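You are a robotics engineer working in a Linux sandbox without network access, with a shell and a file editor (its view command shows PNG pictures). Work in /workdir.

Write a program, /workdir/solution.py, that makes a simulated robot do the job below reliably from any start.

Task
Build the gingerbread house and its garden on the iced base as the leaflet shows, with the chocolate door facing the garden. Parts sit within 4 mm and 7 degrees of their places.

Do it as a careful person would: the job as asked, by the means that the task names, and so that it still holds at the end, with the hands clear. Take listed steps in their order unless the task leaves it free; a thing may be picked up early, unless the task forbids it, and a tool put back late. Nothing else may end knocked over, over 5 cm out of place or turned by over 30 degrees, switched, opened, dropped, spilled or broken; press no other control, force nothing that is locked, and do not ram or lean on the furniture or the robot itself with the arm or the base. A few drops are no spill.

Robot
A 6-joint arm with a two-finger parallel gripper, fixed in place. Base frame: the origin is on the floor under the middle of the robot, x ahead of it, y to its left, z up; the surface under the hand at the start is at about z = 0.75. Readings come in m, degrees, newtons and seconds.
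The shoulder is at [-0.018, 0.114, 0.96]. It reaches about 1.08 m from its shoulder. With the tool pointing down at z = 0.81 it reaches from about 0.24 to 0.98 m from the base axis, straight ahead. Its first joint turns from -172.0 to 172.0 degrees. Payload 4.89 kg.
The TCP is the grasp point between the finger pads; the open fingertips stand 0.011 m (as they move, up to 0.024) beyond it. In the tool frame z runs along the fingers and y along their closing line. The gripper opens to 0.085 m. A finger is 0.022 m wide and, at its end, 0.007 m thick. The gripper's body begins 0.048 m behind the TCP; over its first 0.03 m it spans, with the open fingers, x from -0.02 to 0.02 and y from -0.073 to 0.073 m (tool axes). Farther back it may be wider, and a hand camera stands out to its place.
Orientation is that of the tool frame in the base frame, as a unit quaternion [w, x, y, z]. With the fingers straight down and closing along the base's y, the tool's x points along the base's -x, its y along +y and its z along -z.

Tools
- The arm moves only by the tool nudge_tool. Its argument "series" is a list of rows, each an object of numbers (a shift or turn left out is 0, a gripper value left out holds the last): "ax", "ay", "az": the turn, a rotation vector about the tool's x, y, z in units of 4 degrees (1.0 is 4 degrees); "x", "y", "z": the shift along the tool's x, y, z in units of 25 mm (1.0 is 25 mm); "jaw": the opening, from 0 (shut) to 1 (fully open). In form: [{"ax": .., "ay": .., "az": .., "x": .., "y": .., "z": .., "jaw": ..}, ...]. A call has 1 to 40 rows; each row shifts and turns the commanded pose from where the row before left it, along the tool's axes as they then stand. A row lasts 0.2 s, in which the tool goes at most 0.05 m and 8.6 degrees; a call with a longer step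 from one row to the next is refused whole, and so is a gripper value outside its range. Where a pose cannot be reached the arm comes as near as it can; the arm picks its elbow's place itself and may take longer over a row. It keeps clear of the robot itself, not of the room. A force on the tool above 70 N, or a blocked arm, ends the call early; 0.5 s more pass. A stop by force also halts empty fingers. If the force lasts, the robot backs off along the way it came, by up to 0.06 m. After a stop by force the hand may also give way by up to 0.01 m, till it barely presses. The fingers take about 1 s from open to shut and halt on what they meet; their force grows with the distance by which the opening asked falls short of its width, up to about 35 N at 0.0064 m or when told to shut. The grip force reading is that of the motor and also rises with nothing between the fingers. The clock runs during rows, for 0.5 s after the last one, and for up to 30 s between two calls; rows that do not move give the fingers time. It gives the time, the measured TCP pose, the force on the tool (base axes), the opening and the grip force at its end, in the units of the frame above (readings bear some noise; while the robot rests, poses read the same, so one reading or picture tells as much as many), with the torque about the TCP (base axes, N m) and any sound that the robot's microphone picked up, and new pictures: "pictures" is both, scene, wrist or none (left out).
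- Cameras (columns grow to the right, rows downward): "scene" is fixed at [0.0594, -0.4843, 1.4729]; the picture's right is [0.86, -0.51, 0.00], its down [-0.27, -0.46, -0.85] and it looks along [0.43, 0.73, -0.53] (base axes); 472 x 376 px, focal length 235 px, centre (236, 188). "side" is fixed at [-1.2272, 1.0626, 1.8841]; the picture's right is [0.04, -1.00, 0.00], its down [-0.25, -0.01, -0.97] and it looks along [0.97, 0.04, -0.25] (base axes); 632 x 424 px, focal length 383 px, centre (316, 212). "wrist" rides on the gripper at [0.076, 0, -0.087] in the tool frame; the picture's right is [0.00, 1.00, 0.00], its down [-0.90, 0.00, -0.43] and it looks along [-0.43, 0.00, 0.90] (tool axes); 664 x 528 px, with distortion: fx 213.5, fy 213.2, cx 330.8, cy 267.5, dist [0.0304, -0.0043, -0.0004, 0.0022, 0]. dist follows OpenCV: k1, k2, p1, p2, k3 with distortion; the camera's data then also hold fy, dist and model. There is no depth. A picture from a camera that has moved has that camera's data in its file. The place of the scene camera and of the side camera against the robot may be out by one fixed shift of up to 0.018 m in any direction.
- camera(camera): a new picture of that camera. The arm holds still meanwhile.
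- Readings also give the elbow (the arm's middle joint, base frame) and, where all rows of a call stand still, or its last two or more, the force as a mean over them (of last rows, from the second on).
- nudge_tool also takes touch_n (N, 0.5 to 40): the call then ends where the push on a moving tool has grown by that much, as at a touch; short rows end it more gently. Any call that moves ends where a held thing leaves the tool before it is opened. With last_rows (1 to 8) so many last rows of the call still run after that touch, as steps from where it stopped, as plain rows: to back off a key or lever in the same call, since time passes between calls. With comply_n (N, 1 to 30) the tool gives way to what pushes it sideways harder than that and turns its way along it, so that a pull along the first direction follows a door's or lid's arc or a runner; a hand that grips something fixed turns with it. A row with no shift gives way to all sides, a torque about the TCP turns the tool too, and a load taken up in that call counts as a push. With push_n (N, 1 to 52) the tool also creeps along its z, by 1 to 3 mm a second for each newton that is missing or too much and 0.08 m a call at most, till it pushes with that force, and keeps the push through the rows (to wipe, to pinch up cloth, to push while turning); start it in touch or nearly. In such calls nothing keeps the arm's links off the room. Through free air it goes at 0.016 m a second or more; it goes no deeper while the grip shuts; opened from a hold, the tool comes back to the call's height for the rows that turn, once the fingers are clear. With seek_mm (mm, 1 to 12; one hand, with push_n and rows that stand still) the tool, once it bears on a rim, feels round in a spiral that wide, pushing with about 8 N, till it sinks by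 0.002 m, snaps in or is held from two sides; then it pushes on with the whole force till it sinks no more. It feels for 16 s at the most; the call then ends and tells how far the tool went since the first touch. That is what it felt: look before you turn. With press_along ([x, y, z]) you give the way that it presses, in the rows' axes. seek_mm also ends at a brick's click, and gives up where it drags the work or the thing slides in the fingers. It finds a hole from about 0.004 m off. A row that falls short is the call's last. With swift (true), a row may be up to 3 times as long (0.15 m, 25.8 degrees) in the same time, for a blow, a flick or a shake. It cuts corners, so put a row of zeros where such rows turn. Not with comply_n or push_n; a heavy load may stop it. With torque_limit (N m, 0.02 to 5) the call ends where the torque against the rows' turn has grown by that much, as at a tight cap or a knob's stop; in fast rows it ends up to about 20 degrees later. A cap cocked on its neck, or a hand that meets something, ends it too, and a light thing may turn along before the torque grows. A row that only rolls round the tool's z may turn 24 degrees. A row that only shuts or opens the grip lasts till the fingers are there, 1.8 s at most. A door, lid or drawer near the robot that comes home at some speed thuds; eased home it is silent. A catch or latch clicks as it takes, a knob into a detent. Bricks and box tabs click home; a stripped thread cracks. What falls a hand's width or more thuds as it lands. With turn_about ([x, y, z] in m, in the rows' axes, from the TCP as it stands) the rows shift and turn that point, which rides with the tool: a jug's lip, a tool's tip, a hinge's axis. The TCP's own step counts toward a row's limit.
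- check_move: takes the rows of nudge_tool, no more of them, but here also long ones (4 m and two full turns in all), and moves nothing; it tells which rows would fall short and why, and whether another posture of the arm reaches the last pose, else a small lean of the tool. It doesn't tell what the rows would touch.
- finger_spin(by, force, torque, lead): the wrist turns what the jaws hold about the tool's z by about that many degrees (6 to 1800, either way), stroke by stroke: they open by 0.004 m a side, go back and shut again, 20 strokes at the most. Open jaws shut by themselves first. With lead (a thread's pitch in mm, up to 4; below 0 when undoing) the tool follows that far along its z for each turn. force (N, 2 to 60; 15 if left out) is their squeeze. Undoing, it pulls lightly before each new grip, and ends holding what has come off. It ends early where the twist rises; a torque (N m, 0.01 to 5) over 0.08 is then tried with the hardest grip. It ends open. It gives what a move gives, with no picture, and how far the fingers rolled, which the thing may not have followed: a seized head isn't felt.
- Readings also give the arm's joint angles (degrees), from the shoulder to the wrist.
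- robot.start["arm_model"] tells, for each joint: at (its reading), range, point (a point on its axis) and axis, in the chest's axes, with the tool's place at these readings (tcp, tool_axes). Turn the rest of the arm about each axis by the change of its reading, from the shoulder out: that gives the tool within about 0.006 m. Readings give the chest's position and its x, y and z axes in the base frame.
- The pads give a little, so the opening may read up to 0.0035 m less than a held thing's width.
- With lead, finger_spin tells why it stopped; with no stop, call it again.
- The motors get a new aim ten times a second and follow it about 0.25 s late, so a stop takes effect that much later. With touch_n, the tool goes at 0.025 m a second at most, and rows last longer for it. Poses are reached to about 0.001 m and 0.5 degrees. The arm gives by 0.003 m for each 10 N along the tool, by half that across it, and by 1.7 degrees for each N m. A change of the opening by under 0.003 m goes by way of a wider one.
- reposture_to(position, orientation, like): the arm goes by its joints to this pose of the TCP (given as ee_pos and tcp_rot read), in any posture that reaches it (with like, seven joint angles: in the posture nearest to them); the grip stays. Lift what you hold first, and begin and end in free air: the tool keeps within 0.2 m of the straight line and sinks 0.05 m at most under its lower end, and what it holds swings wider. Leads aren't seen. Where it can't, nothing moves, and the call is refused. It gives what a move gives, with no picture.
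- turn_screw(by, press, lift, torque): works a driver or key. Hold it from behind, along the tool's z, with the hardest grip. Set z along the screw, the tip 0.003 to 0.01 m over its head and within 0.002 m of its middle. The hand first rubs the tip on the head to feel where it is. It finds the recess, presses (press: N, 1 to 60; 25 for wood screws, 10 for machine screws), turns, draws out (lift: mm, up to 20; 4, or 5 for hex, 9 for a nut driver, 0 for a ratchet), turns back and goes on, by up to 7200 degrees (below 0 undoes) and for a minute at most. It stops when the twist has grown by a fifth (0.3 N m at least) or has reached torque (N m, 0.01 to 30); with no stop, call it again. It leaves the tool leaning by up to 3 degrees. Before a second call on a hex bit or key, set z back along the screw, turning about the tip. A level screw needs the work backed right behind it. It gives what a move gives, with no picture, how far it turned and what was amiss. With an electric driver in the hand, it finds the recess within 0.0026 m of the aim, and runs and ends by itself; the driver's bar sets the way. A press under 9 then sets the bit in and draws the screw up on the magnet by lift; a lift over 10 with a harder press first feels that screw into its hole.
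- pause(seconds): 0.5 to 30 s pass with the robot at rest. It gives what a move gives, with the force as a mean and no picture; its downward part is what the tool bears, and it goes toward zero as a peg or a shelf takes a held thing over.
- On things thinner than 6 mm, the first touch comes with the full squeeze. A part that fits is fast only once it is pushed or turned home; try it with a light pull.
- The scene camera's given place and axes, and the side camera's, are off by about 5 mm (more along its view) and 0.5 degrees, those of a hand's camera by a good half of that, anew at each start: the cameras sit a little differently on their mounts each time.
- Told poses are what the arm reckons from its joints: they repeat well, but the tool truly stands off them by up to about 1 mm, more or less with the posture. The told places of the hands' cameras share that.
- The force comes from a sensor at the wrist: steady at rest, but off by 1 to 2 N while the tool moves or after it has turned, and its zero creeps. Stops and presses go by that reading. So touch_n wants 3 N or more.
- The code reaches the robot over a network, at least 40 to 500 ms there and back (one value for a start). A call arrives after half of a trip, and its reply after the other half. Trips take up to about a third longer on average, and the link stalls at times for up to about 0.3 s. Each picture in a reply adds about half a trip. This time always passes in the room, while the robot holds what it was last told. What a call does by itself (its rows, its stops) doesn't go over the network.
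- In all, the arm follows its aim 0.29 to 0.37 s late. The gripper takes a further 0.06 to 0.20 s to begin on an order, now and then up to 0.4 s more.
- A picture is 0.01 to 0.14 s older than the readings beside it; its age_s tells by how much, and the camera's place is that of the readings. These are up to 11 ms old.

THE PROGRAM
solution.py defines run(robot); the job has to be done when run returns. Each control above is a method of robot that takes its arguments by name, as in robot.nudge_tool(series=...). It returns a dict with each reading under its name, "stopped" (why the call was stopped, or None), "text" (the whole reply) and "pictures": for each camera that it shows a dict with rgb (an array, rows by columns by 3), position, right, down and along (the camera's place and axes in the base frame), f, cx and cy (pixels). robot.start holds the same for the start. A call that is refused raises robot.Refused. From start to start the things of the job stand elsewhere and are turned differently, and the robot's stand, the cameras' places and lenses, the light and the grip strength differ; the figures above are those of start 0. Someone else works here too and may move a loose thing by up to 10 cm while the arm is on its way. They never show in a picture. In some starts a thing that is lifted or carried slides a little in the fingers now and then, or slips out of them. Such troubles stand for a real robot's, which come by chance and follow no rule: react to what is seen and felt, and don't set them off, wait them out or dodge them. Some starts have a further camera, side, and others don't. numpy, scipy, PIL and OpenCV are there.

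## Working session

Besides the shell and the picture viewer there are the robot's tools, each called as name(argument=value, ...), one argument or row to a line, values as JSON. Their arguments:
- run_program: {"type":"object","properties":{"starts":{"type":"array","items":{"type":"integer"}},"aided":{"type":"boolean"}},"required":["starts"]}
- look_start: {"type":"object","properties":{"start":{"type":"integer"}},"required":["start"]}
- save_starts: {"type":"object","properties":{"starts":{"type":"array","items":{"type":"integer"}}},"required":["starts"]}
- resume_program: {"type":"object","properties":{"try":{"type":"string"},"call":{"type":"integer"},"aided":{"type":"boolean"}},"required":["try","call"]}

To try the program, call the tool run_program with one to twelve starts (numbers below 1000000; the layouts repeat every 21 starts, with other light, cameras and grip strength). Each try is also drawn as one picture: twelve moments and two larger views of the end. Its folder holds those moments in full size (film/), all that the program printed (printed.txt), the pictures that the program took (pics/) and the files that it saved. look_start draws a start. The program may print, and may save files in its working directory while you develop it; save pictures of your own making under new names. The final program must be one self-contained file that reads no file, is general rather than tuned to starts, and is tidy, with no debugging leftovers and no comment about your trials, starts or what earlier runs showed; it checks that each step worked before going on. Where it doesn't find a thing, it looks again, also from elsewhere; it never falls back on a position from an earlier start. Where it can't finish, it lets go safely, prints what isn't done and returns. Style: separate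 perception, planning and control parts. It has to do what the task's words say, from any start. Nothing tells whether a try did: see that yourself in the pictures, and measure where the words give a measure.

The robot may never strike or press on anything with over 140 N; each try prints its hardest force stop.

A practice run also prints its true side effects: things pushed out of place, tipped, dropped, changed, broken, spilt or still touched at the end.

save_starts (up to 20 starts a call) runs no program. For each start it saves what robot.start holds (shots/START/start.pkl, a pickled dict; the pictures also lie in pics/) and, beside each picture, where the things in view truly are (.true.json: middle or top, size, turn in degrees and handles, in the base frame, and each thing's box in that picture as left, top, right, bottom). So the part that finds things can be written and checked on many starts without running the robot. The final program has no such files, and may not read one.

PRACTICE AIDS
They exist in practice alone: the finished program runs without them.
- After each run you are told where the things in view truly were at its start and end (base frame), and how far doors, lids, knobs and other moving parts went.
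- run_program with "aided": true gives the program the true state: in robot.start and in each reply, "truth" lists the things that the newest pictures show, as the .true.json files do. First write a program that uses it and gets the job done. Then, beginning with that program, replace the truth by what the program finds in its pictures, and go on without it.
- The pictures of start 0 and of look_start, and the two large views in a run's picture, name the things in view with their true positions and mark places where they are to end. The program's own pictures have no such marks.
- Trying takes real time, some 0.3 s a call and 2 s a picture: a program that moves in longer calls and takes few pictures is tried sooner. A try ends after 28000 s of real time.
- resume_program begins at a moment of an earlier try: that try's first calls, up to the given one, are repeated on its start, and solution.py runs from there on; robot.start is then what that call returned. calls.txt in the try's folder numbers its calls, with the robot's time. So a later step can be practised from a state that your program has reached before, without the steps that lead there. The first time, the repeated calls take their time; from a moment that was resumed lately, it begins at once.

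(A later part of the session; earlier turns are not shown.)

```bash
cd /workdir; cat src/30_perception.py
```

```text
# ====================================================================================== perception

CAMERA_MOUNT = shift(0.076, 0, -0.087) @ turn(y=-25.5) @ turn(z=90)


@dataclass
class Rig:
    """What is calibrated: the kit frame in the robot's frame, the camera on the tool, and its white balance."""
    kit: np.ndarray = field(default_factory=lambda: shift(z=BASE_HEIGHT))
    mount: np.ndarray = field(default_factory=CAMERA_MOUNT.copy)
    gain: np.ndarray = field(default_factory=lambda: np.ones(3))


def reading_pose(reply):
    """The tool's pose in the robot's frame; the wrist camera's axes, where given, are the finer reading."""
    T = shift(*reply["ee_pos"])
    picture = (reply.get("pictures") or {}).get("wrist")
    if picture:
        axes = np.array([picture[k] for k in ("right", "down", "along")]).T
        T[:3, :3] = Rotation.from_matrix(axes).as_matrix() @ CAMERA_MOUNT[:3, :3].T
    else:
        T[:3, :3] = Rotation.from_quat(np.roll(reply["tcp_rot"], -1)).as_matrix()
    return T


class Shot:
    """A wrist picture.  `told` is the tool's pose by the arm's reckoning, `tool` the best estimate of it."""

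    def __init__(self, reply, rig):
        picture = reply["pictures"]["wrist"]
        self.rgb = (np.asarray(picture["rgb"]) * rig.gain).astype(np.float32)
        self.focal = np.array([picture["f"], picture.get("fy", picture["f"])])
        self.centre = np.array([picture["cx"], picture["cy"]])
        self.distortion = np.asarray(picture.get("dist", np.zeros(5)), float)
        self.tool = self.told = inv(rig.kit) @ reading_pose(reply)
        self.mount, self.gripper = rig.mount, gripper(round(reply["width"], 4))

    @property
    def camera(self):
        return self.tool @ self.mount

    @property
    def eye(self):
        return self.camera[:3, 3]

    def past_fingers(self):
        """The same shot, taken as if the gripper hid nothing."""
        bare = copy(self)
        bare.gripper = Shape()
        return bare

    def project(self, points, camera=None):
        q = apply(inv(self.camera if camera is None else camera), points)
        depth = np.maximum(q[..., 2], 0.3 * np.abs(q[..., :2]).max(-1) + 1e-6)
        x, y = q[..., 0] / depth, q[..., 1] / depth
        k1, k2, p1, p2, k3 = self.distortion
        r = np.minimum(x * x + y * y, 4.5)
        gain = 1 + r * (k1 + r * (k2 + r * k3))
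        return np.stack([x * gain + 2 * p1 * x * y + p2 * (r + 2 * x * x),
                         y * gain + 2 * p2 * x * y + p1 * (r + 2 * y * y)], -1) * self.focal + self.centre

    def rays(self, pixels):
        """Unit directions of view through the pixels."""
        flat = (np.reshape(pixels, (-1, 1, 2)) - self.centre) / self.focal
        flat = cv2.undistortPoints(flat, np.eye(3), self.distortion)[:, 0]
        return unit(np.c_[flat, np.ones(len(flat))]) @ self.camera[:3, :3].T

    def sample(self, pixels, image=None, smooth=cv2.INTER_LINEAR):
        spots = np.asarray(pixels, np.float32)
        values = cv2.remap(self.rgb if image is None else image, spots.reshape(-1, spots.shape[-2], 2), None, smooth,
                           borderMode=cv2.BORDER_REPLICATE)
        return values.reshape(spots.shape[:-1] + values.shape[2:])

    def framed(self, pixels, margin=5):
        return ((pixels > margin) & (pixels < np.array(self.rgb.shape[1::-1]) - 1 - margin)).all(-1)

    def ground(self, pixels, level):
        """Where the rays through the pixels meet a level plane; far away if they don't."""
        rays = self.rays(pixels)
        return self.eye + rays * (level - self.eye[2]) / np.minimum(rays[:, 2:], -0.01)

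    def mask(self, things=(), margin=3):
        """The pixels that the gripper and the things, given as (shape, pose), may cover."""
        mask = np.zeros(self.rgb.shape[:2], np.uint8)
        for shape, at in [(self.gripper, self.tool), *things]:
            for solid in shape.solids:
                pixels = self.project(apply(at, solid.vertices))
                if self.framed(pixels, -100).any():
                    cv2.fillConvexPoly(mask, cv2.convexHull(np.round(pixels).astype(np.int32)), 1)
        return cv2.dilate(mask, np.ones((2 * margin + 1,) * 2, np.uint8))

    def sees(self, points, things=()):
        """Which points show in the picture, past the gripper and the things."""
        seen = self.framed(self.project(points))
        for shape, at in [(self.gripper, self.tool), *things]:
            local, eye = apply(inv(at), points), apply(inv(at), self.eye)
            for solid in shape.solids:
                if seen.any():
                    seen[seen] = ~solid.blocks(local[seen], eye)
        return seen

    def normals(self, points, along):
        """Pixels of edge samples, and unit normals of the edges in the picture."""
        pixels = self.project(points)
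        tangent = unit(self.project(points + along * 0.1 * MM) - pixels)
        return pixels, tangent[..., ::-1] * [-1, 1]

    def find_edges(self, pixels, normals, reach, rising=False):
        """Where the clearest edge lies along each normal, and how strong it is."""
        steps = np.arange(-reach - 2, reach + 2.01, 0.25)
        line = pixels[:, None] + normals[:, None] * steps[:, None]
        tangent = (normals[:, ::-1] * [1, -1])[:, None]
        profile = np.mean([self.sample(line + k * tangent, smooth=cv2.INTER_CUBIC) for k in (-1, 0, 1)], 0)
        slope = 4 * gaussian_filter1d(profile, 2, axis=1, order=1)
        strength = slope.mean(2) if rising else np.sqrt((slope ** 2).mean(2))
        peaks = (strength[:, 1:-1] >= strength[:, :-2]) & (strength[:, 1:-1] > strength[:, 2:])
        merit = peaks * strength[:, 1:-1] * (np.abs(steps[1:-1]) <= reach) / (1 + (steps[1:-1] / reach) ** 2)
        rows, i = np.arange(len(pixels)), merit.argmax(1) + 1
        a, b, c = (strength[rows, i + k] for k in (-1, 0, 1))
        offset = steps[i] + 0.25 * np.clip((a - c) / (2 * (a - 2 * b + c) - 1e-9), -1, 1)
        return pixels + normals * offset[:, None], np.where(merit.max(1) > 0, b, 0)

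    def top_view(self, level, things=()):
        """The picture laid out on a level plane: the cells' places, their colours, and which are in plain view."""
        axis = np.arange(-0.55, 0.55, CELL)
        x, y = np.meshgrid(axis + self.tool[0, 3], axis + self.tool[1, 3])
        places = np.dstack([x, y, np.full_like(x, level)])
        pixels = self.project(places)
        seen = self.framed(pixels) & (self.sample(pixels, self.mask(things), cv2.INTER_NEAREST) == 0)
        return places, self.sample(pixels), seen


CELL = 2.5 * MM      # of top views


def match_pattern(places, evidence, outlines, half):
    """The level pose at which the outlines best match the evidence of a top view, and the match (0 to 1)."""
    noise = np.random.default_rng(0).normal(0, 0.01, evidence.shape)
    evidence = (cv2.GaussianBlur(evidence, (0, 0), 1.5) + noise).astype(np.float32)
    best = None, 0.0
    for yaw in range(0, 360, 3):
        pattern = np.zeros((2 * half + 1,) * 2, np.float32)
        for outline in outlines:
            corners = np.array(outline) * MM @ turn(z=yaw)[:2, :2].T / CELL + half
            cv2.fillPoly(pattern, [np.round(corners * 16).astype(np.int32)], 1.0, shift=4)
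        match = cv2.matchTemplate(evidence, cv2.GaussianBlur(pattern, (0, 0), 1.5), cv2.TM_CCOEFF_NORMED)
        _, score, _, (column, row) = cv2.minMaxLoc(match)
        if score > best[1]:
            best = shift(*places[row + half, column + half]) @ turn(z=yaw), score
    return best


def hunt(merits, slack, count=1200):
    """The six numbers, each within about its slack, for the move that scores best; by random tries that close in.

    merits(moves, reach) rates moves, the best so far first, by what lies `reach` pixels to either side of edges."""
    random, elite = np.random.default_rng(0), np.zeros((1, 6))
    for scatter, reach in ((1.0, 3.0), (0.4, 2.0), (0.15, 1.5), (0.06, 1.0)):
        tries = np.vstack([elite, random.choice(elite, count) + random.normal(0, scatter, (count, 6)) * slack])
        elite = tries[np.argsort(0.5 * ((tries / slack) ** 2).sum(1) - merits(steps(tries), reach))[:30]]
    return elite[0]


def solve(misfit, start, spread, softness):
    """Robust least squares on pixel misfits, with each unknown held toward zero by its spread."""
    def residuals(v):
        r = misfit(v)
        return np.r_[np.sign(r) * softness * np.sqrt(np.log1p((r / softness) ** 2)), v / spread]

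    return least_squares(residuals, start, x_scale=spread, max_nfev=25).x


# ------------------------------------------------------------------------------------ the iced base

def base_edges():
    """Samples on the edges of the iced top: points, directions, and normals toward the icing."""
    rows = []
    rims = [(o, 0, 1) for o in BASE_SLOTS + BASE_HOLES] + [(o, 0.8, 1) for o in BASE_PATH]
    for outline, height, sign in rims + [(oblong(0, 0, 240.2, 250.2), 0, -1)]:
        corners = np.c_[outline, np.full(len(outline), height)] * MM
        for a, b in zip(corners, np.roll(corners, -1, 0)):
            count, along = max(1, int(np.linalg.norm(b - a) / (4 * MM))), unit(b - a)
            rows += [(point, along, sign * np.cross(along, [0, 0, 1])) for point in between(a, b, count)]
    return np.array(rows).transpose(1, 0, 2)


BASE_EDGES = base_edges()


def match_base(shot, base, reach, things=()):
    """Edge points of the iced top, the pixels where they were found, their normals, and the share of the
    visible ones that were found."""
    points, along, toward_icing = BASE_EDGES
    on_rim = np.abs(points).max(1) > 0.12
    side_shows = ((apply(inv(base), shot.eye) - points) * toward_icing).sum(1) < 0
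    seen = shot.sees(apply(base, points), things) & ~(on_rim & side_shows)
    if seen.sum() < 10:
        return points[:0], np.zeros((0, 2)), np.zeros((0, 2)), 0.0
    placed = apply(base, points[seen])
    pixels, normals = shot.normals(placed, along[seen] @ base[:3, :3].T)
    icing = shot.project(placed + toward_icing[seen] @ base[:3, :3].T * 0.1 * MM) - pixels
    normals *= np.sign((icing * normals).sum(1))[:, None]
    found, strength = shot.find_edges(pixels, normals, reach, rising=True)
    good = strength > 4
    return points[seen][good], found[good], normals[good], good.mean()


def spot_base(shot):
    """A rough pose of the iced base from its pattern of slots, and how well that matched (0 to 1)."""
    places, colours, seen = shot.top_view(0.0)
    grey = colours.min(2)
    around = cv2.morphologyEx(grey, cv2.MORPH_CLOSE, np.ones((9, 9), np.uint8))
    dark = np.clip((around - grey) / (around + 20), 0, 0.4) * seen
    on_white = np.clip(around / np.percentile(around[seen], 98), 0, 1) ** 2
    return match_pattern(places, dark * on_white, BASE_SLOTS + BASE_HOLES + BASE_PATH, 55)


def register(shot, base, reaches=(4, 2, 1.5), slack=1.5, twist=0.15, things=()):
    """The base's pose as this shot shows it near the given one, and the share of its edges that bear it out."""
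    v = np.zeros(6)
    for reach in reaches:
        points, found, normals, share = match_base(shot, base @ step(v), reach, things)
        if len(points) < 30:
            return base, 0.0
        misfit = lambda v: ((shot.project(apply(base @ step(v), points)) - found) * normals).sum(1)
        v = solve(misfit, v, np.array([slack] * 3 + [min(twist, 0.3)] * 2 + [twist]), reach / 4)
    return base @ step(v), share * (np.abs(misfit(v)) < 0.7).mean()


def follow_base(shot, base, things):
    """Like register, but it also finds a base that has been pushed aside."""
    points, _, toward_icing = BASE_EDGES[:, shot.sees(apply(base, BASE_EDGES[0]), things)]

    def merits(moves, reach):
        icing, beside = (shot.sample(shot.project(apply(base @ moves, points + side * toward_icing * reach * MM))).min(-1)
                         for side in (1, -1))
        return np.tanh((icing - beside) / 25).sum(1)

    found = [register(shot, base, things=things)]
    if found[0][1] < 0.85 and len(points) > 30:
        pushed = base @ step(hunt(merits, np.array([22, 22, 0.01, 0.01, 0.01, 4]), 4000))
        found.append(register(shot, pushed, twist=0.5, things=things))
    return max(found, key=lambda entry: entry[1])


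def calibrate(shots, rig):
    """A better rig from several shots of the base, and the share of the base's edges that bear it out."""
    def unpack(v):
        cameras = [shot.tool @ step(v[10 + 6 * i:16 + 6 * i]) @ CAMERA_MOUNT @ step(v[4:10])
                   for i, shot in enumerate(shots)]
        return step([*v[:3], 0, 0, v[3]]), cameras

    def misfit(v):
        base, cameras = unpack(v)
        return np.concatenate([((shot.project(apply(base, points), camera) - found) * normals).sum(1)
                               for shot, camera, (points, found, normals, _) in zip(shots, cameras, matches)])

    own = [register(shot, np.eye(4), (10, 6, 3, 2), 20, 3)[0] for shot in shots]
    matches = [match_base(shot, base, 2) for shot, base in zip(shots, own)]
    if min(len(match[0]) for match in matches) < 30:
        return rig, 0.0
    spread = np.array([50, 50, 20, 10] + [6] * 3 + [0.6] * 3 + ([0.3] * 3 + [0.05] * 3) * len(shots))
    v = solve(misfit, solve(misfit, 0 * spread, spread, 5.0), spread, 0.5)
    share = (np.abs(misfit(v)) < 0.7).mean() * np.mean([match[3] for match in matches])
    spots = grid(np.arange(-100, 101, 20), np.arange(-80, 121, 20), [0]) * MM
    icing = [shot.sample(shot.project(p[shot.sees(p)])) for shot, p in zip(shots, (apply(b, spots) for b in own))]
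    gain = rig.gain * 170 / np.median(np.vstack(icing), 0)
    return Rig(rig.kit @ unpack(v)[0], CAMERA_MOUNT @ step(v[4:10]), gain), share
```

```bash
cd /workdir; cat src/35_parts.py
```

```text
# ---------------------------------------------------------------------------------------- the parts

def likeness(colours, tint):
    """How well the colours match a tint, given as shares of red and green (0 to 1)."""
    shares = (colours[..., :2] + 1) / (colours.sum(-1, keepdims=True) + 3)
    grey = np.array([1 / 3, 1 / 3])
    way = np.subtract(tint, grey)
    depth = (shares - grey) @ way / (way @ way)
    aside = np.abs(cross2(shares - grey, way)) / (way @ way) / np.maximum(depth, 0.5)
    return np.clip((depth - 0.5) / 0.25, 0, 1) * np.clip((0.3 - aside) / 0.12, 0, 1)


def traces(shot, shape, pose, others, grazing=0.2):
    """The contour samples of a shape that show in the shot, in the shape's frame."""
    contours = shape.contours(apply(inv(pose), shot.eye), grazing)
    seen = shot.sees(apply(pose, contours[0] + 0.3 * MM * contours[2]), [(shape, pose), *others])
    return [column[seen] for column in contours]


def flanks(shot, samples, poses, reach):
    """For each pose, the colours just inside and just outside the contour samples."""
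    points, along, out, _ = samples
    placed = apply(poses, points)
    pixels, normals = shot.normals(placed, apply(poses, points + along) - placed)
    outward = shot.project(apply(poses, points + out * 0.1 * MM)) - pixels
    normals *= np.sign((outward * normals).sum(-1, keepdims=True)) * reach
    return shot.sample(pixels - normals), shot.sample(pixels + normals)


def contrast(a, b):
    return np.tanh(np.abs(a - b).sum(-1) / (0.15 * (a + b).sum(-1) + 15))


def refine(shots, shape, place, start, slack, others):
    """Fits the numbers v of the pose place(v) to nearby edges; also gives the share of the rim that they bear out."""
    def misfit(v):
        pose = place(v)
        return np.concatenate([((shot.project(apply(pose, points)) - found) * normals).sum(1)
                               for shot, points, found, normals, _ in matches])

    v = start
    for reach in (3, 2, 1.5):
        pose, matches, expected = place(v), [], 0
        for shot in shots:
            points, along, _, rim = traces(shot, shape, pose, others)
            if len(points) < 4:
                continue
            pixels, normals = shot.normals(apply(pose, points), along @ pose[:3, :3].T)
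            found, strength = shot.find_edges(pixels, normals, reach)
            good = strength > 2.5
            matches.append((shot, points[good], found[good], normals[good], rim[good]))
            expected += rim.sum()
        if expected < 4:
            return v, 0.0
        v = solve(misfit, v, slack, reach / 4)
    return v, ((np.abs(misfit(v)) < 0.8) & np.concatenate([match[4] for match in matches])).sum() / expected


def tinted(shot, kind, pose, others):
    """The share of the part's visible rim that has the kind's tint."""
    samples = traces(shot, kind.shape, pose, others)
    if samples[3].sum() < 4:
        return 0.0
    return likeness(flanks(shot, samples, pose[None], 2.5)[0][0, samples[3]], kind.tint).mean()


def fit(shots, kind, guess, slack, others=(), pivot=None):
    """The pose of a part near a guess and how well the shots bear it out (0 to 1).

    `slack` is how far the pose may be off, as six numbers in the axes of `pivot` (the part's own if left out)."""
    pivot = guess if pivot is None else pivot
    slack, rest = np.array(slack, float), inv(pivot) @ guess
    place = lambda v: pivot @ step(v) @ rest

    def merits(moves, reach):
        total = np.zeros(len(moves))
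        for shot in shots:
            samples = traces(shot, kind.shape, pivot @ moves[0] @ rest, others)
            if len(samples[0]):
                inner, outer = flanks(shot, samples, pivot @ moves @ rest, reach)
                colouring = likeness(inner, kind.tint) - 0.5 * likeness(outer, kind.tint)
                total += (contrast(inner, outer) + 0.5 * samples[3] * colouring).sum(1)
        return total

    v, support = refine(shots, kind.shape, place, hunt(merits, slack), slack, others)
    return place(v), support * min(1.0, max(tinted(shot, kind, place(v), others) for shot in shots) / 0.3)


def level_at(kind, pose):
    return shift(*(pose @ kind.shape.middle)[:3, 3])


def confirm(shot, kind, pose, others):
    """The pose of a resting part that is expected at `pose`, and how well the shot bears it out."""
    slack, pivot = (kind.stray, pose) if stands(pose) else ((2, 2, 0.6, 0.6, 0.6, 2), level_at(kind, pose))
    found, support = fit([shot], kind, pose, slack, others, pivot)
    if support < 0.75:
        wider = fit([shot], kind, pose, np.multiply(slack, [3.5, 2.5, 1, 1, 1, 2.5]), others, pivot)
        found, support = max((found, support), wider, key=lambda entry: entry[1])
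    return settled(kind, found, others[0][1]), support


def door_strength(shot, pose, others):
    """How much less red than its surroundings a gable's -y face is where a door would be (0 to 1)."""
    def redness(xs):
        points = apply(pose, grid(xs, [-6], np.arange(12, 31, 3)) * MM)
        points = points[shot.sees(points, others)]
        if len(points) < 9:
            return np.nan
        colours = shot.sample(shot.project(points))
        return np.median((colours[:, 0] - colours[:, 2]) / (colours.sum(1) + 10))

    flanking = redness([-32, -29, -26, -23, 23, 26, 29, 32])
    return np.nan_to_num(1 - redness(np.arange(-8, 9, 2)) / flanking) if flanking > 0.15 else 0.0


# --------------------------------------------------------------------------------- parts gone astray

def find_balls(shot):
    """Rough middles of the cake pops' balls in the shot, from their sizes in it."""
    pink = (likeness(cv2.GaussianBlur(shot.rgb, (0, 0), 1), POP.tint) > 0.4).astype(np.uint8)
    pink = cv2.morphologyEx(pink, cv2.MORPH_OPEN, np.ones((5, 5), np.uint8))
    middles = []
    for blob in cv2.findContours(pink, cv2.RETR_EXTERNAL, cv2.CHAIN_APPROX_NONE)[0]:
        rays = shot.rays(blob[:, 0])
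        facing = swing([0, 0, 1], rays.mean(0))
        flat = (apply(inv(facing), rays)[:, :2] * 1000).astype(np.float32)
        middle, radius = cv2.minEnclosingCircle(flat)
        if cv2.contourArea(flat) > 0.45 * np.pi * radius ** 2:
            ray = apply(facing, unit(np.array([*middle, 1000])))
            middles.append(shot.eye + ray * BALL_RADIUS / (radius / 1000 + 0.3 / shot.focal[0]))
    return [middle for middle in middles if -0.05 < middle[2] < 0.07]


def aim_stick(shots, middle, allowed):
    """The pose of a pop with its ball at `middle`, with the allowed stick direction that the shots show best."""
    directions = unit(Ball(2).skin(0.045 * MM))
    directions = directions[allowed(directions)]
    lengths = np.r_[np.linspace(16, 48, 14), 53, 55, 57] * MM
    axis = middle + directions[:, None] * lengths[:, None]
    merit = np.zeros(len(directions))
    for shot in shots:
        across = unit(np.cross(directions[:, None], axis - shot.eye)) * 4.5 * MM
        pixels = shot.project(axis)
        hidden = shot.sample(pixels, shot.mask([(BALL.shape, shift(*middle))], 0), cv2.INTER_NEAREST)
        core, left, right = (shot.sample(shot.project(axis + side * across)) for side in (0, -1, 1))
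        white = np.clip(1.5 - np.abs(core / (core.mean(-1, keepdims=True) + 1) - [1.02, 1, 0.97]).sum(-1) * 6, 0, 1)
        ridge = np.minimum(contrast(core, left), contrast(core, right)) * white * (hidden == 0)
        merit += ridge @ np.where(lengths < STICK, 1, -1)
    return shift(*middle) @ swing([0, 0, -1], directions[merit.argmax()])


def locate_pop(shots, middle, others):
    """The pose of a resting pop whose ball is near `middle`, and how well the shots bear it out."""
    sight = shift(*middle) @ swing([0, 0, 1], unit(middle - shots[0].eye))
    pose, support = fit(shots, BALL, shift(*middle), (3, 3, 10, 0.01, 0.01, 0.01), others, sight)
    middle = pose[:3, 3]
    if middle[2] > 25 * MM or middle[2] < TABLE:
        return pose, support * (settled(POP, pose, others[0][1])[2, 2] > 0.9) * (TABLE < middle[2] < 45 * MM)
    allowed = lambda ways: (middle[2] + STICK * ways[:, 2] > TABLE) & (ways[:, 2] < 0.35)
    return fit(shots, POP, aim_stick(shots, middle, allowed), (1, 1, 1, 3, 3, 0.01), others)


def evidence(shot, kind, others):
    """For each pixel: 1 where it has the kind's tint and no known thing explains it, -1 where it lacks it, else 0."""
    blurred = cv2.GaussianBlur(shot.rgb, (0, 0), 1)
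    tint = (likeness(blurred, kind.tint) > 0.5).astype(np.uint8)
    unknown = shot.mask([thing for thing in others if thing[0] not in (BASE, FIXTURES)], 2)
    if kind is FENCE:        # it has the colour of the table
        places = shot.ground(grid(*map(np.arange, tint.shape))[:, ::-1], BOARD)
        unknown |= (np.abs(places[:, :2] - [0, -0.02]) > [0.376, 0.166]).any(1).reshape(tint.shape)
    gaps = cv2.getStructuringElement(cv2.MORPH_ELLIPSE, (19, 19) if kind is CANDY else (5, 5))
    tint = binary_fill_holes(cv2.morphologyEx(tint * (1 - unknown), cv2.MORPH_CLOSE, gaps))
    return np.where(tint, 1, unknown - 1.0).astype(np.float32)


def spot_part(shot, kind, others):
    """Rough places where the shot may show a part of this kind that is not among the others."""
    if kind is POP:
        known = [pose[:3, 3] - shot.eye for shape, pose in others if shape is POP.shape]
        return [middle for middle in find_balls(shot)
                if all(np.linalg.norm(np.cross(ball, unit(middle - shot.eye))) > BALL_RADIUS for ball in known)]
    blobs = cv2.morphologyEx((evidence(shot, kind, others) > 0).astype(np.uint8), cv2.MORPH_OPEN, np.ones((3, 3), np.uint8))
    _, _, stats, middles = cv2.connectedComponentsWithStats(blobs)
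    order = [i + 1 for i in np.argsort(-stats[1:, cv2.CC_STAT_AREA])[:2] if stats[i + 1, cv2.CC_STAT_AREA] > 120]
    places = [shot.ground(middles[i], 0)[0] for i in order]
    return [place for place in places if (np.abs(place[:2]) < [0.45, 0.27]).all()]


def silhouette_poses(shots, kind, middle, others):
    """Distinct poses near `middle` in which the part best covers the evidence of the shots."""
    random, centred = np.random.default_rng(0), inv(kind.shape.middle)
    points, areas = np.vstack([solid.patches(kind.shape.size / 9) for solid in kind.shape.solids]).swapaxes(0, 1)
    maps = [evidence(shot, kind, others) for shot in shots]

    def merits(poses, blur):
        placed = apply(poses @ centred, points).astype(np.float32)
        normals, total = apply(poses @ centred, points + areas) - placed, 0
        for shot, signs in zip(shots, maps):
            sight = shot.eye - placed
            spans = np.maximum((sight * normals).sum(-1), 0) / (sight ** 2).sum(-1) ** 1.5
            total += (spans * shot.sample(shot.project(placed), cv2.GaussianBlur(signs, (0, 0), blur))).sum(1)
        sunk = np.maximum(BOARD - 3 * MM - placed[..., 2].min(1), 0)
        return total - np.abs(total) * sunk / 0.05

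    starts = steps(np.c_[random.normal(0, 18, (3000, 3)) + [0, 0, 10], np.zeros((3000, 3))])
    starts[:, :3, :3] = Rotation.random(len(starts), random_state=0).as_matrix()
    stances = [*kind.stances, turn(x=180)]
    for pose in starts[::2]:
        pose[:3, :3] = (turn(z=random.uniform(0, 360)) @ stances[random.integers(len(stances))])[:3, :3]
    starts = shift(*middle) @ starts
    elite = starts[np.argsort(-merits(starts, 5))[:96]]
    for count, scatter in zip((96, 96, 48, 48, 24, 24, 24, 12, 12, 12), np.geomspace(10, 1.2, 10)):
        moves = random.normal(0, scatter, (count, 30, 6)) * [0.6, 0.6, 0.6, 1, 1, 1] * (np.arange(30) > 0)[:, None]
        tries = np.repeat(elite[:count], 30, 0) @ steps(moves.reshape(-1, 6))
        merit = merits(tries, 0.5 + scatter / 3).reshape(count, 30)
        elite = tries[np.arange(count) * 30 + merit.argmax(1)][np.argsort(-merit.max(1))]
    twins = [np.eye(4), turn(z=180)]
    distinct = []
    for pose in [*elite[:1], elite[0] @ turn(x=180), elite[0] @ turn(y=180), *elite[1:]]:
        if all(apart(pose @ twin, other)[1] > 15 for other in distinct for twin in twins):
            distinct.append(pose)
    return [pose @ centred for pose in distinct[:4]]


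def locate_part(shots, kind, middle, others):
    """The pose of a part that lies anyhow near `middle`, and how well the shots bear it out."""
    if kind is POP:
        pose, support = locate_pop(shots, middle, others)
    else:
        pose, support = max((fit(shots, kind, guess, (2.5, 2.5, 5, 4, 4, 3), others, level_at(kind, guess))
                             for guess in silhouette_poses(shots, kind, middle, others)), key=lambda found: found[1])
    return settled(kind, pose, others[0][1]), support


# ---------------------------------------------------------------------------------- the part in hand

class Tracing:
    """The edges of a held part as one shot shows them.  Of a plate that is seen edge-on, only those across it count."""

    def __init__(self, shot, kind, held):
        self.kind, pose, shot = kind, shot.tool @ held, shot.past_fingers()
        points, along, _, _ = traces(shot, kind.shape, pose, [(FIXTURES, np.eye(4))], 0.02)
        placed = apply(pose, points)
        found, strength = shot.find_edges(*shot.normals(placed, along @ pose[:3, :3].T), 6 if kind is ROOF else 2.5)
        placed = shot.eye + shot.rays(found) * np.linalg.norm(placed - shot.eye, axis=1, keepdims=True)
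        self.points, self.along = apply(inv(pose), placed), along
        first, second = likeness(self.flanks(shot, pose[None], 2.5)[:, 0], kind.tint)
        along = self.along = along * np.where(first >= second, 1, -1)[:, None]
        inner = np.minimum(first, second) > 0.6        # whether the part shows on both sides
        keep = (strength > 2) & (np.maximum(first, second) > 0.6)
        if kind in PLATES and abs(held[1, 1]) > 0.9:
            pixels, normals = self.pixels(shot, pose)
            inner |= ~shot.sees(shot.eye + shot.rays(pixels - 2.5 * normals), [(kind.shape, pose)])
            keep &= np.abs(along[:, 1]) > 0.9
        self.points, self.along, self.inner = self.points[keep], along[keep], inner[keep]
        self.learn_shading(shot, pose)

    def pixels(self, shot, poses):
        placed = apply(poses, self.points)
        return shot.normals(placed, apply(poses, self.points + self.along) - placed)

    def flanks(self, shot, poses, reach):
        pixels, normals = self.pixels(shot, poses)
        return shot.sample([pixels + reach * normals, pixels - reach * normals])

    def learn_shading(self, shot, pose):
        first, second = np.log(self.flanks(shot, pose[None], 1.5)[:, 0] + 8).mean(-1)
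        self.shading = np.tanh((first - second) / 0.05)

    def agreement(self, shot, poses, reach=1.5):
        """For each pose, how well the shot shows the edges there (0 to 1)."""
        first, second = np.log(self.flanks(shot, poses, reach) + 8)
        sides = self.flanks(shot, poses, reach + 1)
        (on, off), black = likeness(sides, self.kind.tint), sides[1].sum(-1) < 50
        inner = np.tanh((first - second).mean(-1) / 0.07) * self.shading * np.maximum(off, black)
        outer = np.tanh(np.linalg.norm(first - second, axis=-1) / 0.35) * (1 - off / 2)
        return (on * np.where(self.inner, inner, outer)).sum(1) / (np.where(self.inner, self.shading ** 2, 1).sum() + 1e-6)

    def search(self, shot, pose, pivot, slack):
        """The pose near the given one that agrees best; `slack` is in the axes of `pivot`."""
        rest = inv(pivot) @ pose
        v = hunt(lambda moves, reach: 30 * self.agreement(shot, pivot @ moves @ rest, reach), slack, 4000)
        pixels, normals = self.pixels(shot, pivot @ step(v) @ rest)
        found, strength = shot.find_edges(pixels, normals, 2)
        misfit = lambda v: ((self.pixels(shot, pivot @ step(v) @ rest)[0] - found) * normals).sum(1)[strength > 2]
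        return pivot @ step(solve(misfit, v, slack, 0.5)) @ rest

    def follow(self, shot, held):
        """The part's pose in the tool frame, and how well the shot bears it out.

        The simplest account is believed unless another is clearly better: the part has not moved; it has sunk; it
        has moved anyhow.  A ball shows too little of its distance, so a pop is only followed along its stick."""
        pads, pose, lengthwise = shot.tool @ shift(z=12 * MM), shot.tool @ held, (0.1, 0.1, 10, 0.01, 0.01, 0.01)
        accounts = [(pose, lengthwise)] if self.kind is POP else [(shift(*pads[:3, 3]), lengthwise), (pads, self.kind.slide)]
        best = held, self.agreement(shot, pose[None])[0]
        for pivot, slack in accounts:
            if best[1] < 0.7:
                slid = self.search(shot, pose, pivot, np.array(slack))
                support = self.agreement(shot, slid[None])[0]
                note("   follow", round(best[1], 2), six(inv(pads) @ slid @ inv(held) @ shift(z=12*MM)), round(support, 2))
                if support > best[1] + 0.2:
                    best = inv(shot.tool) @ slid, support
        if best[1] > 0.5:
            self.learn_shading(shot, shot.tool @ best[0])
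        return best
```

```bash
cd /workdir; cat src/40_planning.py
```

```text
# ======================================================================================== planning

class Trouble(Exception):
    """A step did not work."""


class Hopeless(Exception):
    """A part is past saving."""


class Kinematics:
    """The arm's joints, from the model in the first reading.  Poses are in the robot's frame."""

    def __init__(self, start):
        model = start["arm_model"]
        real = np.any(model["axis"], axis=1)
        self.points = np.add(model["point"], start["chest position"])[real]
        self.axes, self.rest, self.limits = (np.array(model[key])[real] for key in ("axis", "at", "range"))
        self.tool = reading_pose(start)

    def forward(self, angles):
        """The tool's pose, and each joint's point and axis."""
        T, joints = np.eye(4), []
        for point, axis, change in zip(self.points, self.axes, angles - self.rest):
            joints.append((apply(T, point), T[:3, :3] @ axis))
            T = T @ shift(*point) @ turn(*axis * change) @ shift(*-point)
        return T @ self.tool, *np.swapaxes(joints, 0, 1)

    def inverse(self, pose, reserve=0.0):
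        """The joint angles for a pose, or None if they do not keep `reserve` away from their limits."""
        angles = self.rest.copy()
        for _ in range(40):
            tool, points, axes = self.forward(angles)
            error = np.r_[pose[:3, 3] - tool[:3, 3], np.radians(rotvec(pose @ inv(tool)))]
            if np.linalg.norm(error) < 1e-6:
                angles[-1] = wrap(angles[-1])
                return angles if (np.abs(angles - self.limits.mean(1)) < np.ptp(self.limits, 1) / 2 - reserve).all() else None
            jacobian = np.c_[np.cross(axes, tool[:3, 3] - points), axes].T
            change = np.degrees(np.linalg.lstsq(jacobian, error, rcond=1e-3)[0])
            angles += change / max(1.0, np.abs(change).max() / 25)
            angles[2] = max(angles[2], 1.0)      # the elbow stays bent the same way
        return None

    def glide(self, start, end, stride, swivel):
        """Poses on the way to `end`: the TCP goes straight, and the tool turns as the joints would turn it."""
        distance, angle = apart(start, end)
        if distance < stride and angle < swivel:
            return [end]
        a, b = self.inverse(start, -5), self.inverse(end, -5)
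        if a is None or b is None:
            raise Trouble("the arm does not reach there")
        turned = lambda count: [self.forward(angles)[0] for angles in np.linspace(a, b, count + 1)]
        rate = 8 * max(apart(p, q)[1] for p, q in pairwise(turned(8)))
        poses = turned(int(max(distance / stride, rate / swivel)) + 1)
        for pose, point in zip(poses, np.linspace(start[:3, 3], end[:3, 3], len(poses))):
            pose[:3, 3] = point
        return poses[1:-1] + [end]


def raised(pose, height):
    return shift(z=max(0.0, height - pose[2, 3])) @ pose


def legs(route, length):
    """The route in pieces of about this length; a degree of turning counts as a millimetre and a half."""
    progress = np.cumsum([0, *(np.dot(apart(a, b), [1, 1.5 * MM]) for a, b in pairwise(route))])
    pieces = progress * np.ceil(progress[-1] / length) // (progress[-1] + MM)
    return np.split(np.array(route), np.flatnonzero(np.diff(pieces)) + 1)


def nudge(misses):
    """Where to aim after so many misses, along and across in leeways: a spiral round the reckoned place."""
    angle = np.radians(137.5) * (misses - 1)
    return np.sqrt(misses % 12) * np.array([0.6 * np.cos(angle), 0.3 * np.sin(angle)])


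@dataclass
class Plan:
    """How to take a part up, and where to set it down if it cannot go straight to its place."""
    grip: Grip
    opening: float
    cost: float
    rest: np.ndarray = None


class Planner:
    """Chooses grips, seats and routes that keep the hand clear of the things, given as (shape, pose), the base and
    the fixtures first."""

    RISKS = {12: 0, 7: 0, 4: 4, 2: 11, 1: 16}    # the cost of each margin, in millimetres
    DETOUR = 16                                  # the cost of setting a part down on the way
    CORNER, SIZE = np.array([-700, -600]), np.array([1400, 1200])    # of the height maps, whose cells are millimetres
    BENDS = grid((0, -0.12, 0.12), (0, -0.12, -0.24, 0.12), [0])

    def __init__(self, kinematics, kit, things):
        self.kinematics, self.kit = kinematics, kit
        (_, base), _, *things = things
        self.floor, heights = (np.full(self.SIZE, level, np.float32) for level in (TABLE, -1.0))
        levels = [(oblong(0, -20, 760, 340), np.eye(4), BOARD), (oblong(0, 0, 240, 250), base, 0.0)]
        levels += [(outline, base, SLOT) for outline in BASE_SLOTS] + [(outline, base, 0.8 * MM) for outline in BASE_PATH]
        levels += [(fixture.corners / MM, np.eye(4), fixture.far) for fixture in FIXTURES.solids]
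        for outline, pose, level in levels:
            corners = self.cells(apply(pose, np.insert(outline, 2, 0, axis=1) * MM))
            cv2.fillConvexPoly(self.floor, np.array(corners[::-1], np.int32).T.copy(), level)
        for shape, pose in [*things, (LEAFLET, np.eye(4))]:
            points = apply(pose, shape.skin)
            np.maximum.at(heights, self.cells(points), points[:, 2])
        widen = lambda relief, by: cv2.dilate(relief, cv2.getStructuringElement(cv2.MORPH_ELLIPSE, (2 * by + 1,) * 2))
        self.hollows = -widen(-self.floor, 4)
        self.reliefs = {margin: np.maximum(widen(self.floor, margin) + 0.8 * MM, widen(heights, margin) + margin * MM / 2)
                        for margin in self.RISKS}

    def cells(self, points):
        return tuple(np.moveaxis(np.clip(np.round(points[..., :2] / MM).astype(int) - self.CORNER, 0, self.SIZE - 1), -1, 0))

    def overlap(self, points, margin):
        """How far the points would have to rise to be clear by the margin."""
        return (self.reliefs[margin][self.cells(points)] - points[..., 2]).max(-1)

    def body(self, tool, opening, reserve):
        """Points on the hand and the wrist; None if the pose is not in reach with this reserve (1 is ample, 0 none)."""
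        angles = self.kinematics.inverse(self.kit @ tool, 7 * reserve)
        if angles is None:
            return None
        joints = self.kinematics.forward(angles)[1]
        wrist = [*apply(inv(self.kit), joints[3:5]), apply(tool, [0, 0, -WRIST_LENGTH])]
        points = np.vstack([apply(tool, gripper(opening).skin), apply(tool, CAMERA_BODY.skin),
                            *(joint + WRIST_JOINT for joint in wrist)])
        off_own_body = np.linalg.norm((joints[3] - joints[0])[:2]) > 0.162 + 0.018 * reserve
        return points if off_own_body and points[:, 0].max() < ROOM_WALL - 0.014 * reserve else None

    def room(self, tool, opening):
        """The margin in millimetres that the hand has there and on its way in and out; -1 if that is out of reach."""
        if tool[2, 2] > -0.52:
            return -1
        if self.overlap(apply(tool, gripper(opening).skin), 1) > 0:
            return 0
        margin = max(self.RISKS)
        for distance, reserve in ((0, 1), (0.05, 0.7)):
            points = self.body(withdrawn(tool, distance), opening, reserve)
            if points is None:
                return -1
            margin = next((less for less in self.RISKS if less <= margin and self.overlap(points, less) <= 0), 0)
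        return margin

    def viewpoint(self, view):
        """The view, raised or drawn toward the middle of the work till the arm can take it."""
        inward = unit(np.array([0, -0.04, view[2, 3]]) - view[:3, 3])
        for pull, rise in sorted(grid(np.arange(12), np.arange(5)), key=sum):
            if self.room(shift(*inward * 0.02 * pull + [0, 0, 0.025 * rise]) @ view, 0.04) >= 7:
                return shift(*inward * 0.02 * pull + [0, 0, 0.025 * rise]) @ view
        raise Trouble("there is no room to look")

    def route(self, start, end, opening, load=None, clearance=10 * MM):
        """Waypoints that lead over everything.  A load, given as points in the tool frame, is kept low, so it is
        rather taken round things than over them."""
        stride, swivel, margin = (20 * MM, 6.5, 12) if load is None else (7 * MM, 4, 7)
        line = inv(self.kit) @ np.array([self.kit @ start, *self.kinematics.glide(self.kit @ start, self.kit @ end, stride, swivel)])
        share = np.linspace(0, 1, len(line))[:, None]
        scale = min(1.0, apart(start, end)[0] / 0.25)
        ways = [steps(np.c_[3 * share * (1 - share) * ((1 - share) * a + share * b) * scale / MM, 0 * share * a]) @ line
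                for a, b in product(self.BENDS, self.BENDS)]
        run = lambda way: np.r_[0, np.linalg.norm(np.diff(way[:, :2, 3], axis=0), axis=1).cumsum()]

        def cost(way):
            if load is None:
                return run(way)[-1]
            points = apply(way, load[::7])
            heights = points[..., 2].min(1) + self.overlap(points, 12) - BOARD
            off_board = np.maximum(-0.15 - points[..., 1].mean(1), 0)
            return np.diff(run(way)) @ (1 + (heights + 3 * off_board)[1:] / 0.03) + 5 * np.diff(run(way)).max()

        for way in sorted(ways, key=cost)[:60]:
            needs = []
            for tool, gone in zip(way, run(way)):
                points = self.body(tool, opening, 0 if gone > 0.04 else -1)
                if points is None:
                    break
                points = points if load is None else np.vstack([points, apply(tool, load)])
                needs.append(tool[2, 3] + self.overlap(points, margin) + clearance)
            else:
                if load is None:
                    way[:, 2, 3] = np.maximum(way[:, 2, 3], max(needs))
                    return [*way[:-1:2], way[-1], end]
                needs[0], needs[-1] = max(needs[0], start[2, 3]), max(needs[-1], end[2, 3])
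                way[:, 2, 3] = (maximum_filter1d(needs, 3) - 2 * np.abs(run(way)[:, None] - run(way))).max(1)
                return [*way, end]
        raise Trouble("there is no way there")

    def options(self, part, pose, grips):
        """The plans for taking a part at this pose with these grips, the best first."""
        plans = []
        for grip in grips:
            tool = pose @ grip.tool
            cost = grip.cost + abs(wrap(heading_of(tool) - 80)) / 90 + 6 * part.failed.count(grip)
            for play, tightness in ((12, 0), (7, 2.5), (5, 5)):
                opening = grip.pinch.opening(play)
                margin = self.room(tool, opening)
                if margin > 0:
                    plans.append(Plan(grip, opening, cost + tightness + self.RISKS[margin]))
                if margin < 0 or margin >= 7:
                    break
        return sorted(plans, key=lambda plan: plan.cost)

    def free_places(self, kind, turned, spots, margin):
        """The poses at those spots where a part that is turned so can rest, with this margin all round."""
        turned = turned @ inv(kind.shape.middle)
        turned = shift(z=-apply(turned, kind.shape.skin)[:, 2].min()) @ turned
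        points = spots[:, None] + apply(turned, kind.shape.skin[::3])
        levels = self.floor[self.cells(points)].max(1)
        borne = (levels[:, None] - self.hollows[self.cells(points)] < MM).mean(1)
        even = borne >= (0.7 if kind in PLATES and abs(turned[2, 1]) > 0.9 else 1)
        free = even & (levels >= BOARD - MM) & (self.overlap(points, margin) < levels + 2 * MM)
        return [shift(*spot[:2], level) @ turned for spot, level in zip(spots[free], levels[free])]

    def resting_places(self, kind, pose):
        """Free level places for a part in each of its stances, the most open and the nearest first."""
        spots = grid(np.arange(-0.33, 0.28, 0.03), np.arange(-0.165, 0.11, 0.025), [0])
        around = np.insert(ring(0, 0, 0.1, 8) + ring(0, 0, 0.2, 12), 2, 0, axis=1)
        crowding = np.maximum(self.reliefs[12][self.cells(spots[:, None] + around)] - BOARD, 0).mean(1)
        spots = spots[np.argsort(crowding + 0.06 * np.linalg.norm(spots - pose[:3, 3], axis=1))]
        places = [entry for stance, yaw in product(kind.stances, range(0, 360, 45))
                  for entry in enumerate(self.free_places(kind, turn(z=yaw) @ stance, spots, 7)[:12:2])]
        return [place for _, place in sorted(places, key=lambda entry: entry[0])]

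    def landing(self, kind, pose, grip):
        """The nearest place to stand a plate that is at this pose, with room for the hand and for some error."""
        spots = grid(np.arange(-0.35, 0.3, 0.008), np.arange(-0.17, 0.13, 0.008), [0])
        yaw = bearing(pose[:3, 0])
        places = [place for way in {yaw, yaw // 90 * 90, yaw // 90 * 90 + 90}
                  for place in self.free_places(kind, turn(z=way), spots, 12)]
        for place in sorted(places, key=lambda place: np.dot(apart(place, pose), [1, MM])):
            if self.room(shift(z=-6 * MM) @ place @ grip.tool, grip.pinch.opening(12)) >= 7:
                return place
        raise Trouble("there is no room to set it down")

    def detour(self, part, pose):
        """The first move on the shortest way from an awkward pose to one from which the part can go to its place."""
        grips, places = part.kind.grips, self.resting_places(part.kind, pose)
        fits = lru_cache(None)(lambda i, grip: self.room(places[i] @ grip.tool, grip.pinch.opening(12)) >= 4)
        options, onward = self.options(part, pose, grips), [grip for grip in grips if grip.final and grip.cost < 2]
        for _ in range(3):
            useful = [i for i in range(len(places)) if any(fits(i, grip) for grip in onward)]
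            for plan, i in product(options, useful):
                if fits(i, plan.grip):
                    return replace(plan, cost=plan.cost + self.DETOUR, rest=places[i])
            onward = [grip for grip in grips if grip.cost < 2 and any(fits(i, grip) for i in useful)]
        return None

    def take(self, part, seats):
        """The best plan for taking a part up."""
        grips = [grip for grip in part.kind.grips if grip.final and ready(part.kind, part.pose)]
        plans = self.options(part, part.pose, grips)[:8]
        for plan in plans:
            margin = max(self.room(seat @ plan.grip.tool, plan.grip.pinch.opening(7)) for seat in seats)
            plan.cost += self.RISKS.get(margin, 30) / 2
        plans = sorted(plans, key=lambda plan: plan.cost)[:1]
        if not plans or plans[0].cost > self.DETOUR + 8:
            plans += filter(None, [self.detour(part, part.pose)])
        if not plans:
            raise Hopeless("there is no room to grip it")
        return min(plans, key=lambda plan: plan.cost)

    def seat(self, seats, held, opening):
        """The seat that leaves the hand most room and lets the camera see the base."""
        def merit(seat):
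            tool = seat @ inv(held)
            room = self.room(tool, opening)
            view = np.cos(np.radians(heading_of(tool) - bearing([0, 0.06, 0] - seat[:3, 3])))
            return -np.inf if room < 0 else room + 3 * view

        best = max(seats, key=merit)
        if merit(best) == -np.inf:
            raise Trouble("its place is out of reach")
        return best
```

```bash
cd /workdir; cat src/50_control.py
```

```text
# ========================================================================================= control

class Arm:
    """Moves the tool through poses in the kit frame and keeps the newest readings."""

    def __init__(self, robot):
        self.robot, self.reply, self.rig = robot, robot.start, Rig()
        self.kinematics = Kinematics(robot.start)
        self.commanded = reading_pose(robot.start)
        self.lost = False                # whether a held thing was reported to have left the fingers

    @property
    def pose(self):
        return inv(self.rig.kit) @ reading_pose(self.reply)

    @property
    def opening(self):
        return self.reply["width"]

    def shot(self):
        if "wrist" not in (self.reply.get("pictures") or {}):
            self.reply = {**self.reply, **self.robot.camera(camera="wrist")}
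        return Shot(self.reply, self.rig)

    def nudge(self, rows, **options):
        try:
            self.reply = self.robot.nudge_tool(series=rows, **options)
        except self.robot.Refused as refusal:
            raise Trouble(f"a move was refused ({refusal})") from refusal
        self.lost |= "left the tool" in (self.reply["stopped"] or "")
        if self.reply["stopped"]:
            self.commanded = reading_pose(self.reply)
        return not self.reply["stopped"]

    def move(self, *poses, stride=0.04, swivel=7.0, opening=None, look=False, **options):
        """Goes through the poses, at most `stride` and `swivel` to a row; tells whether nothing stopped it."""
        path = [self.commanded]
        for pose in poses:
            path += self.kinematics.glide(path[-1], self.rig.kit @ pose, stride, swivel)
        steps = [inv(a) @ b for a, b in pairwise(path + path[-1:] * 2)]
        rows = [dict(zip(("x", "y", "z", "ax", "ay", "az"), map(float, np.r_[d[:3, 3] / 0.025, rotvec(d) / 4])))
                for d in steps]
        if opening is not None:
            rows[0]["jaw"] = float(opening / FULL_OPENING)
        for first in range(0, len(rows), 40):
            if look and first + 40 >= len(rows):
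                options["pictures"] = "wrist"
            if not self.nudge(rows[first:first + 40], **options):
                return False
        reached = reading_pose(self.reply)
        if apart(path[0], path[-1])[0] > 10 * MM:
            path[-1] = path[-1] @ turn(*rotvec(inv(path[-1]) @ reached) / 3)
        self.commanded = shift(*reached[:3, 3] - path[-1][:3, 3]) @ path[-1]
        return apart(path[-1], reached)[0] < 6 * MM

    def align(self, pose, points, way):
        """Comes to the pose along `way` again and again, till the points (tool frame) stand a hair from their aims.

        The arm moves in steps of about a millimetre, so each coming ends a little differently."""
        aim = pose
        for count in range(14):
            self.move(shift(*-2 * MM * way) @ aim, aim)
            errors = apply(self.pose, points) - apply(pose, points)
            if np.linalg.norm(np.cross(errors, way), axis=1).max() < (0.33 + 0.025 * count) * MM:
                break
            aim = shift(*self.pose[:3, 3] - pose[:3, 3] - errors.mean(0)) @ pose
        note("   align", count, errors.mean(0) * 1000, np.linalg.norm(np.cross(errors, way), axis=1).max() * 1000)

    def advance(self, offset, **options):
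        """Shifts the tool from where it is."""
        return self.move(shift(*offset) @ inv(self.rig.kit) @ self.commanded, **options)

    def grip(self, *openings):
        self.nudge([{"jaw": float(opening / FULL_OPENING)} for opening in openings])

    def holds(self, pinch, force):
        """Whether the fingers are on the part with this force; a close call is settled by more readings."""
        readings = [self.reply["gripper_force"]]
        while force and abs(np.mean(readings) - force) < 0.5 and len(readings) < 4:
            readings.append(self.robot.pause(seconds=0.5)["gripper_force"])
        return self.opening <= pinch.snug * MM and np.mean(readings) >= force

    def squeeze(self, pinch):
        """Closes on a part till it is held well; tells whether it is.

        The fingers end up to a millimetre off what is asked.  Asking for less could crush a frail part, so
        they open a little and close again instead."""
        for count in range(12):
            self.grip(*[pinch.opening(4 + count * 2.3 % 3)] * (count > 0), pinch.asked * MM)
            if "crash" in self.reply["text"]:
                raise Hopeless("it broke")
            if self.opening < (pinch.width - 2.5) * MM and self.reply["gripper_force"] < pinch.firm / 2:
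                break
            if self.holds(pinch, pinch.firm * min(1, 1.4 - count / 15)):
                self.lost = False
                return True
        return False
```

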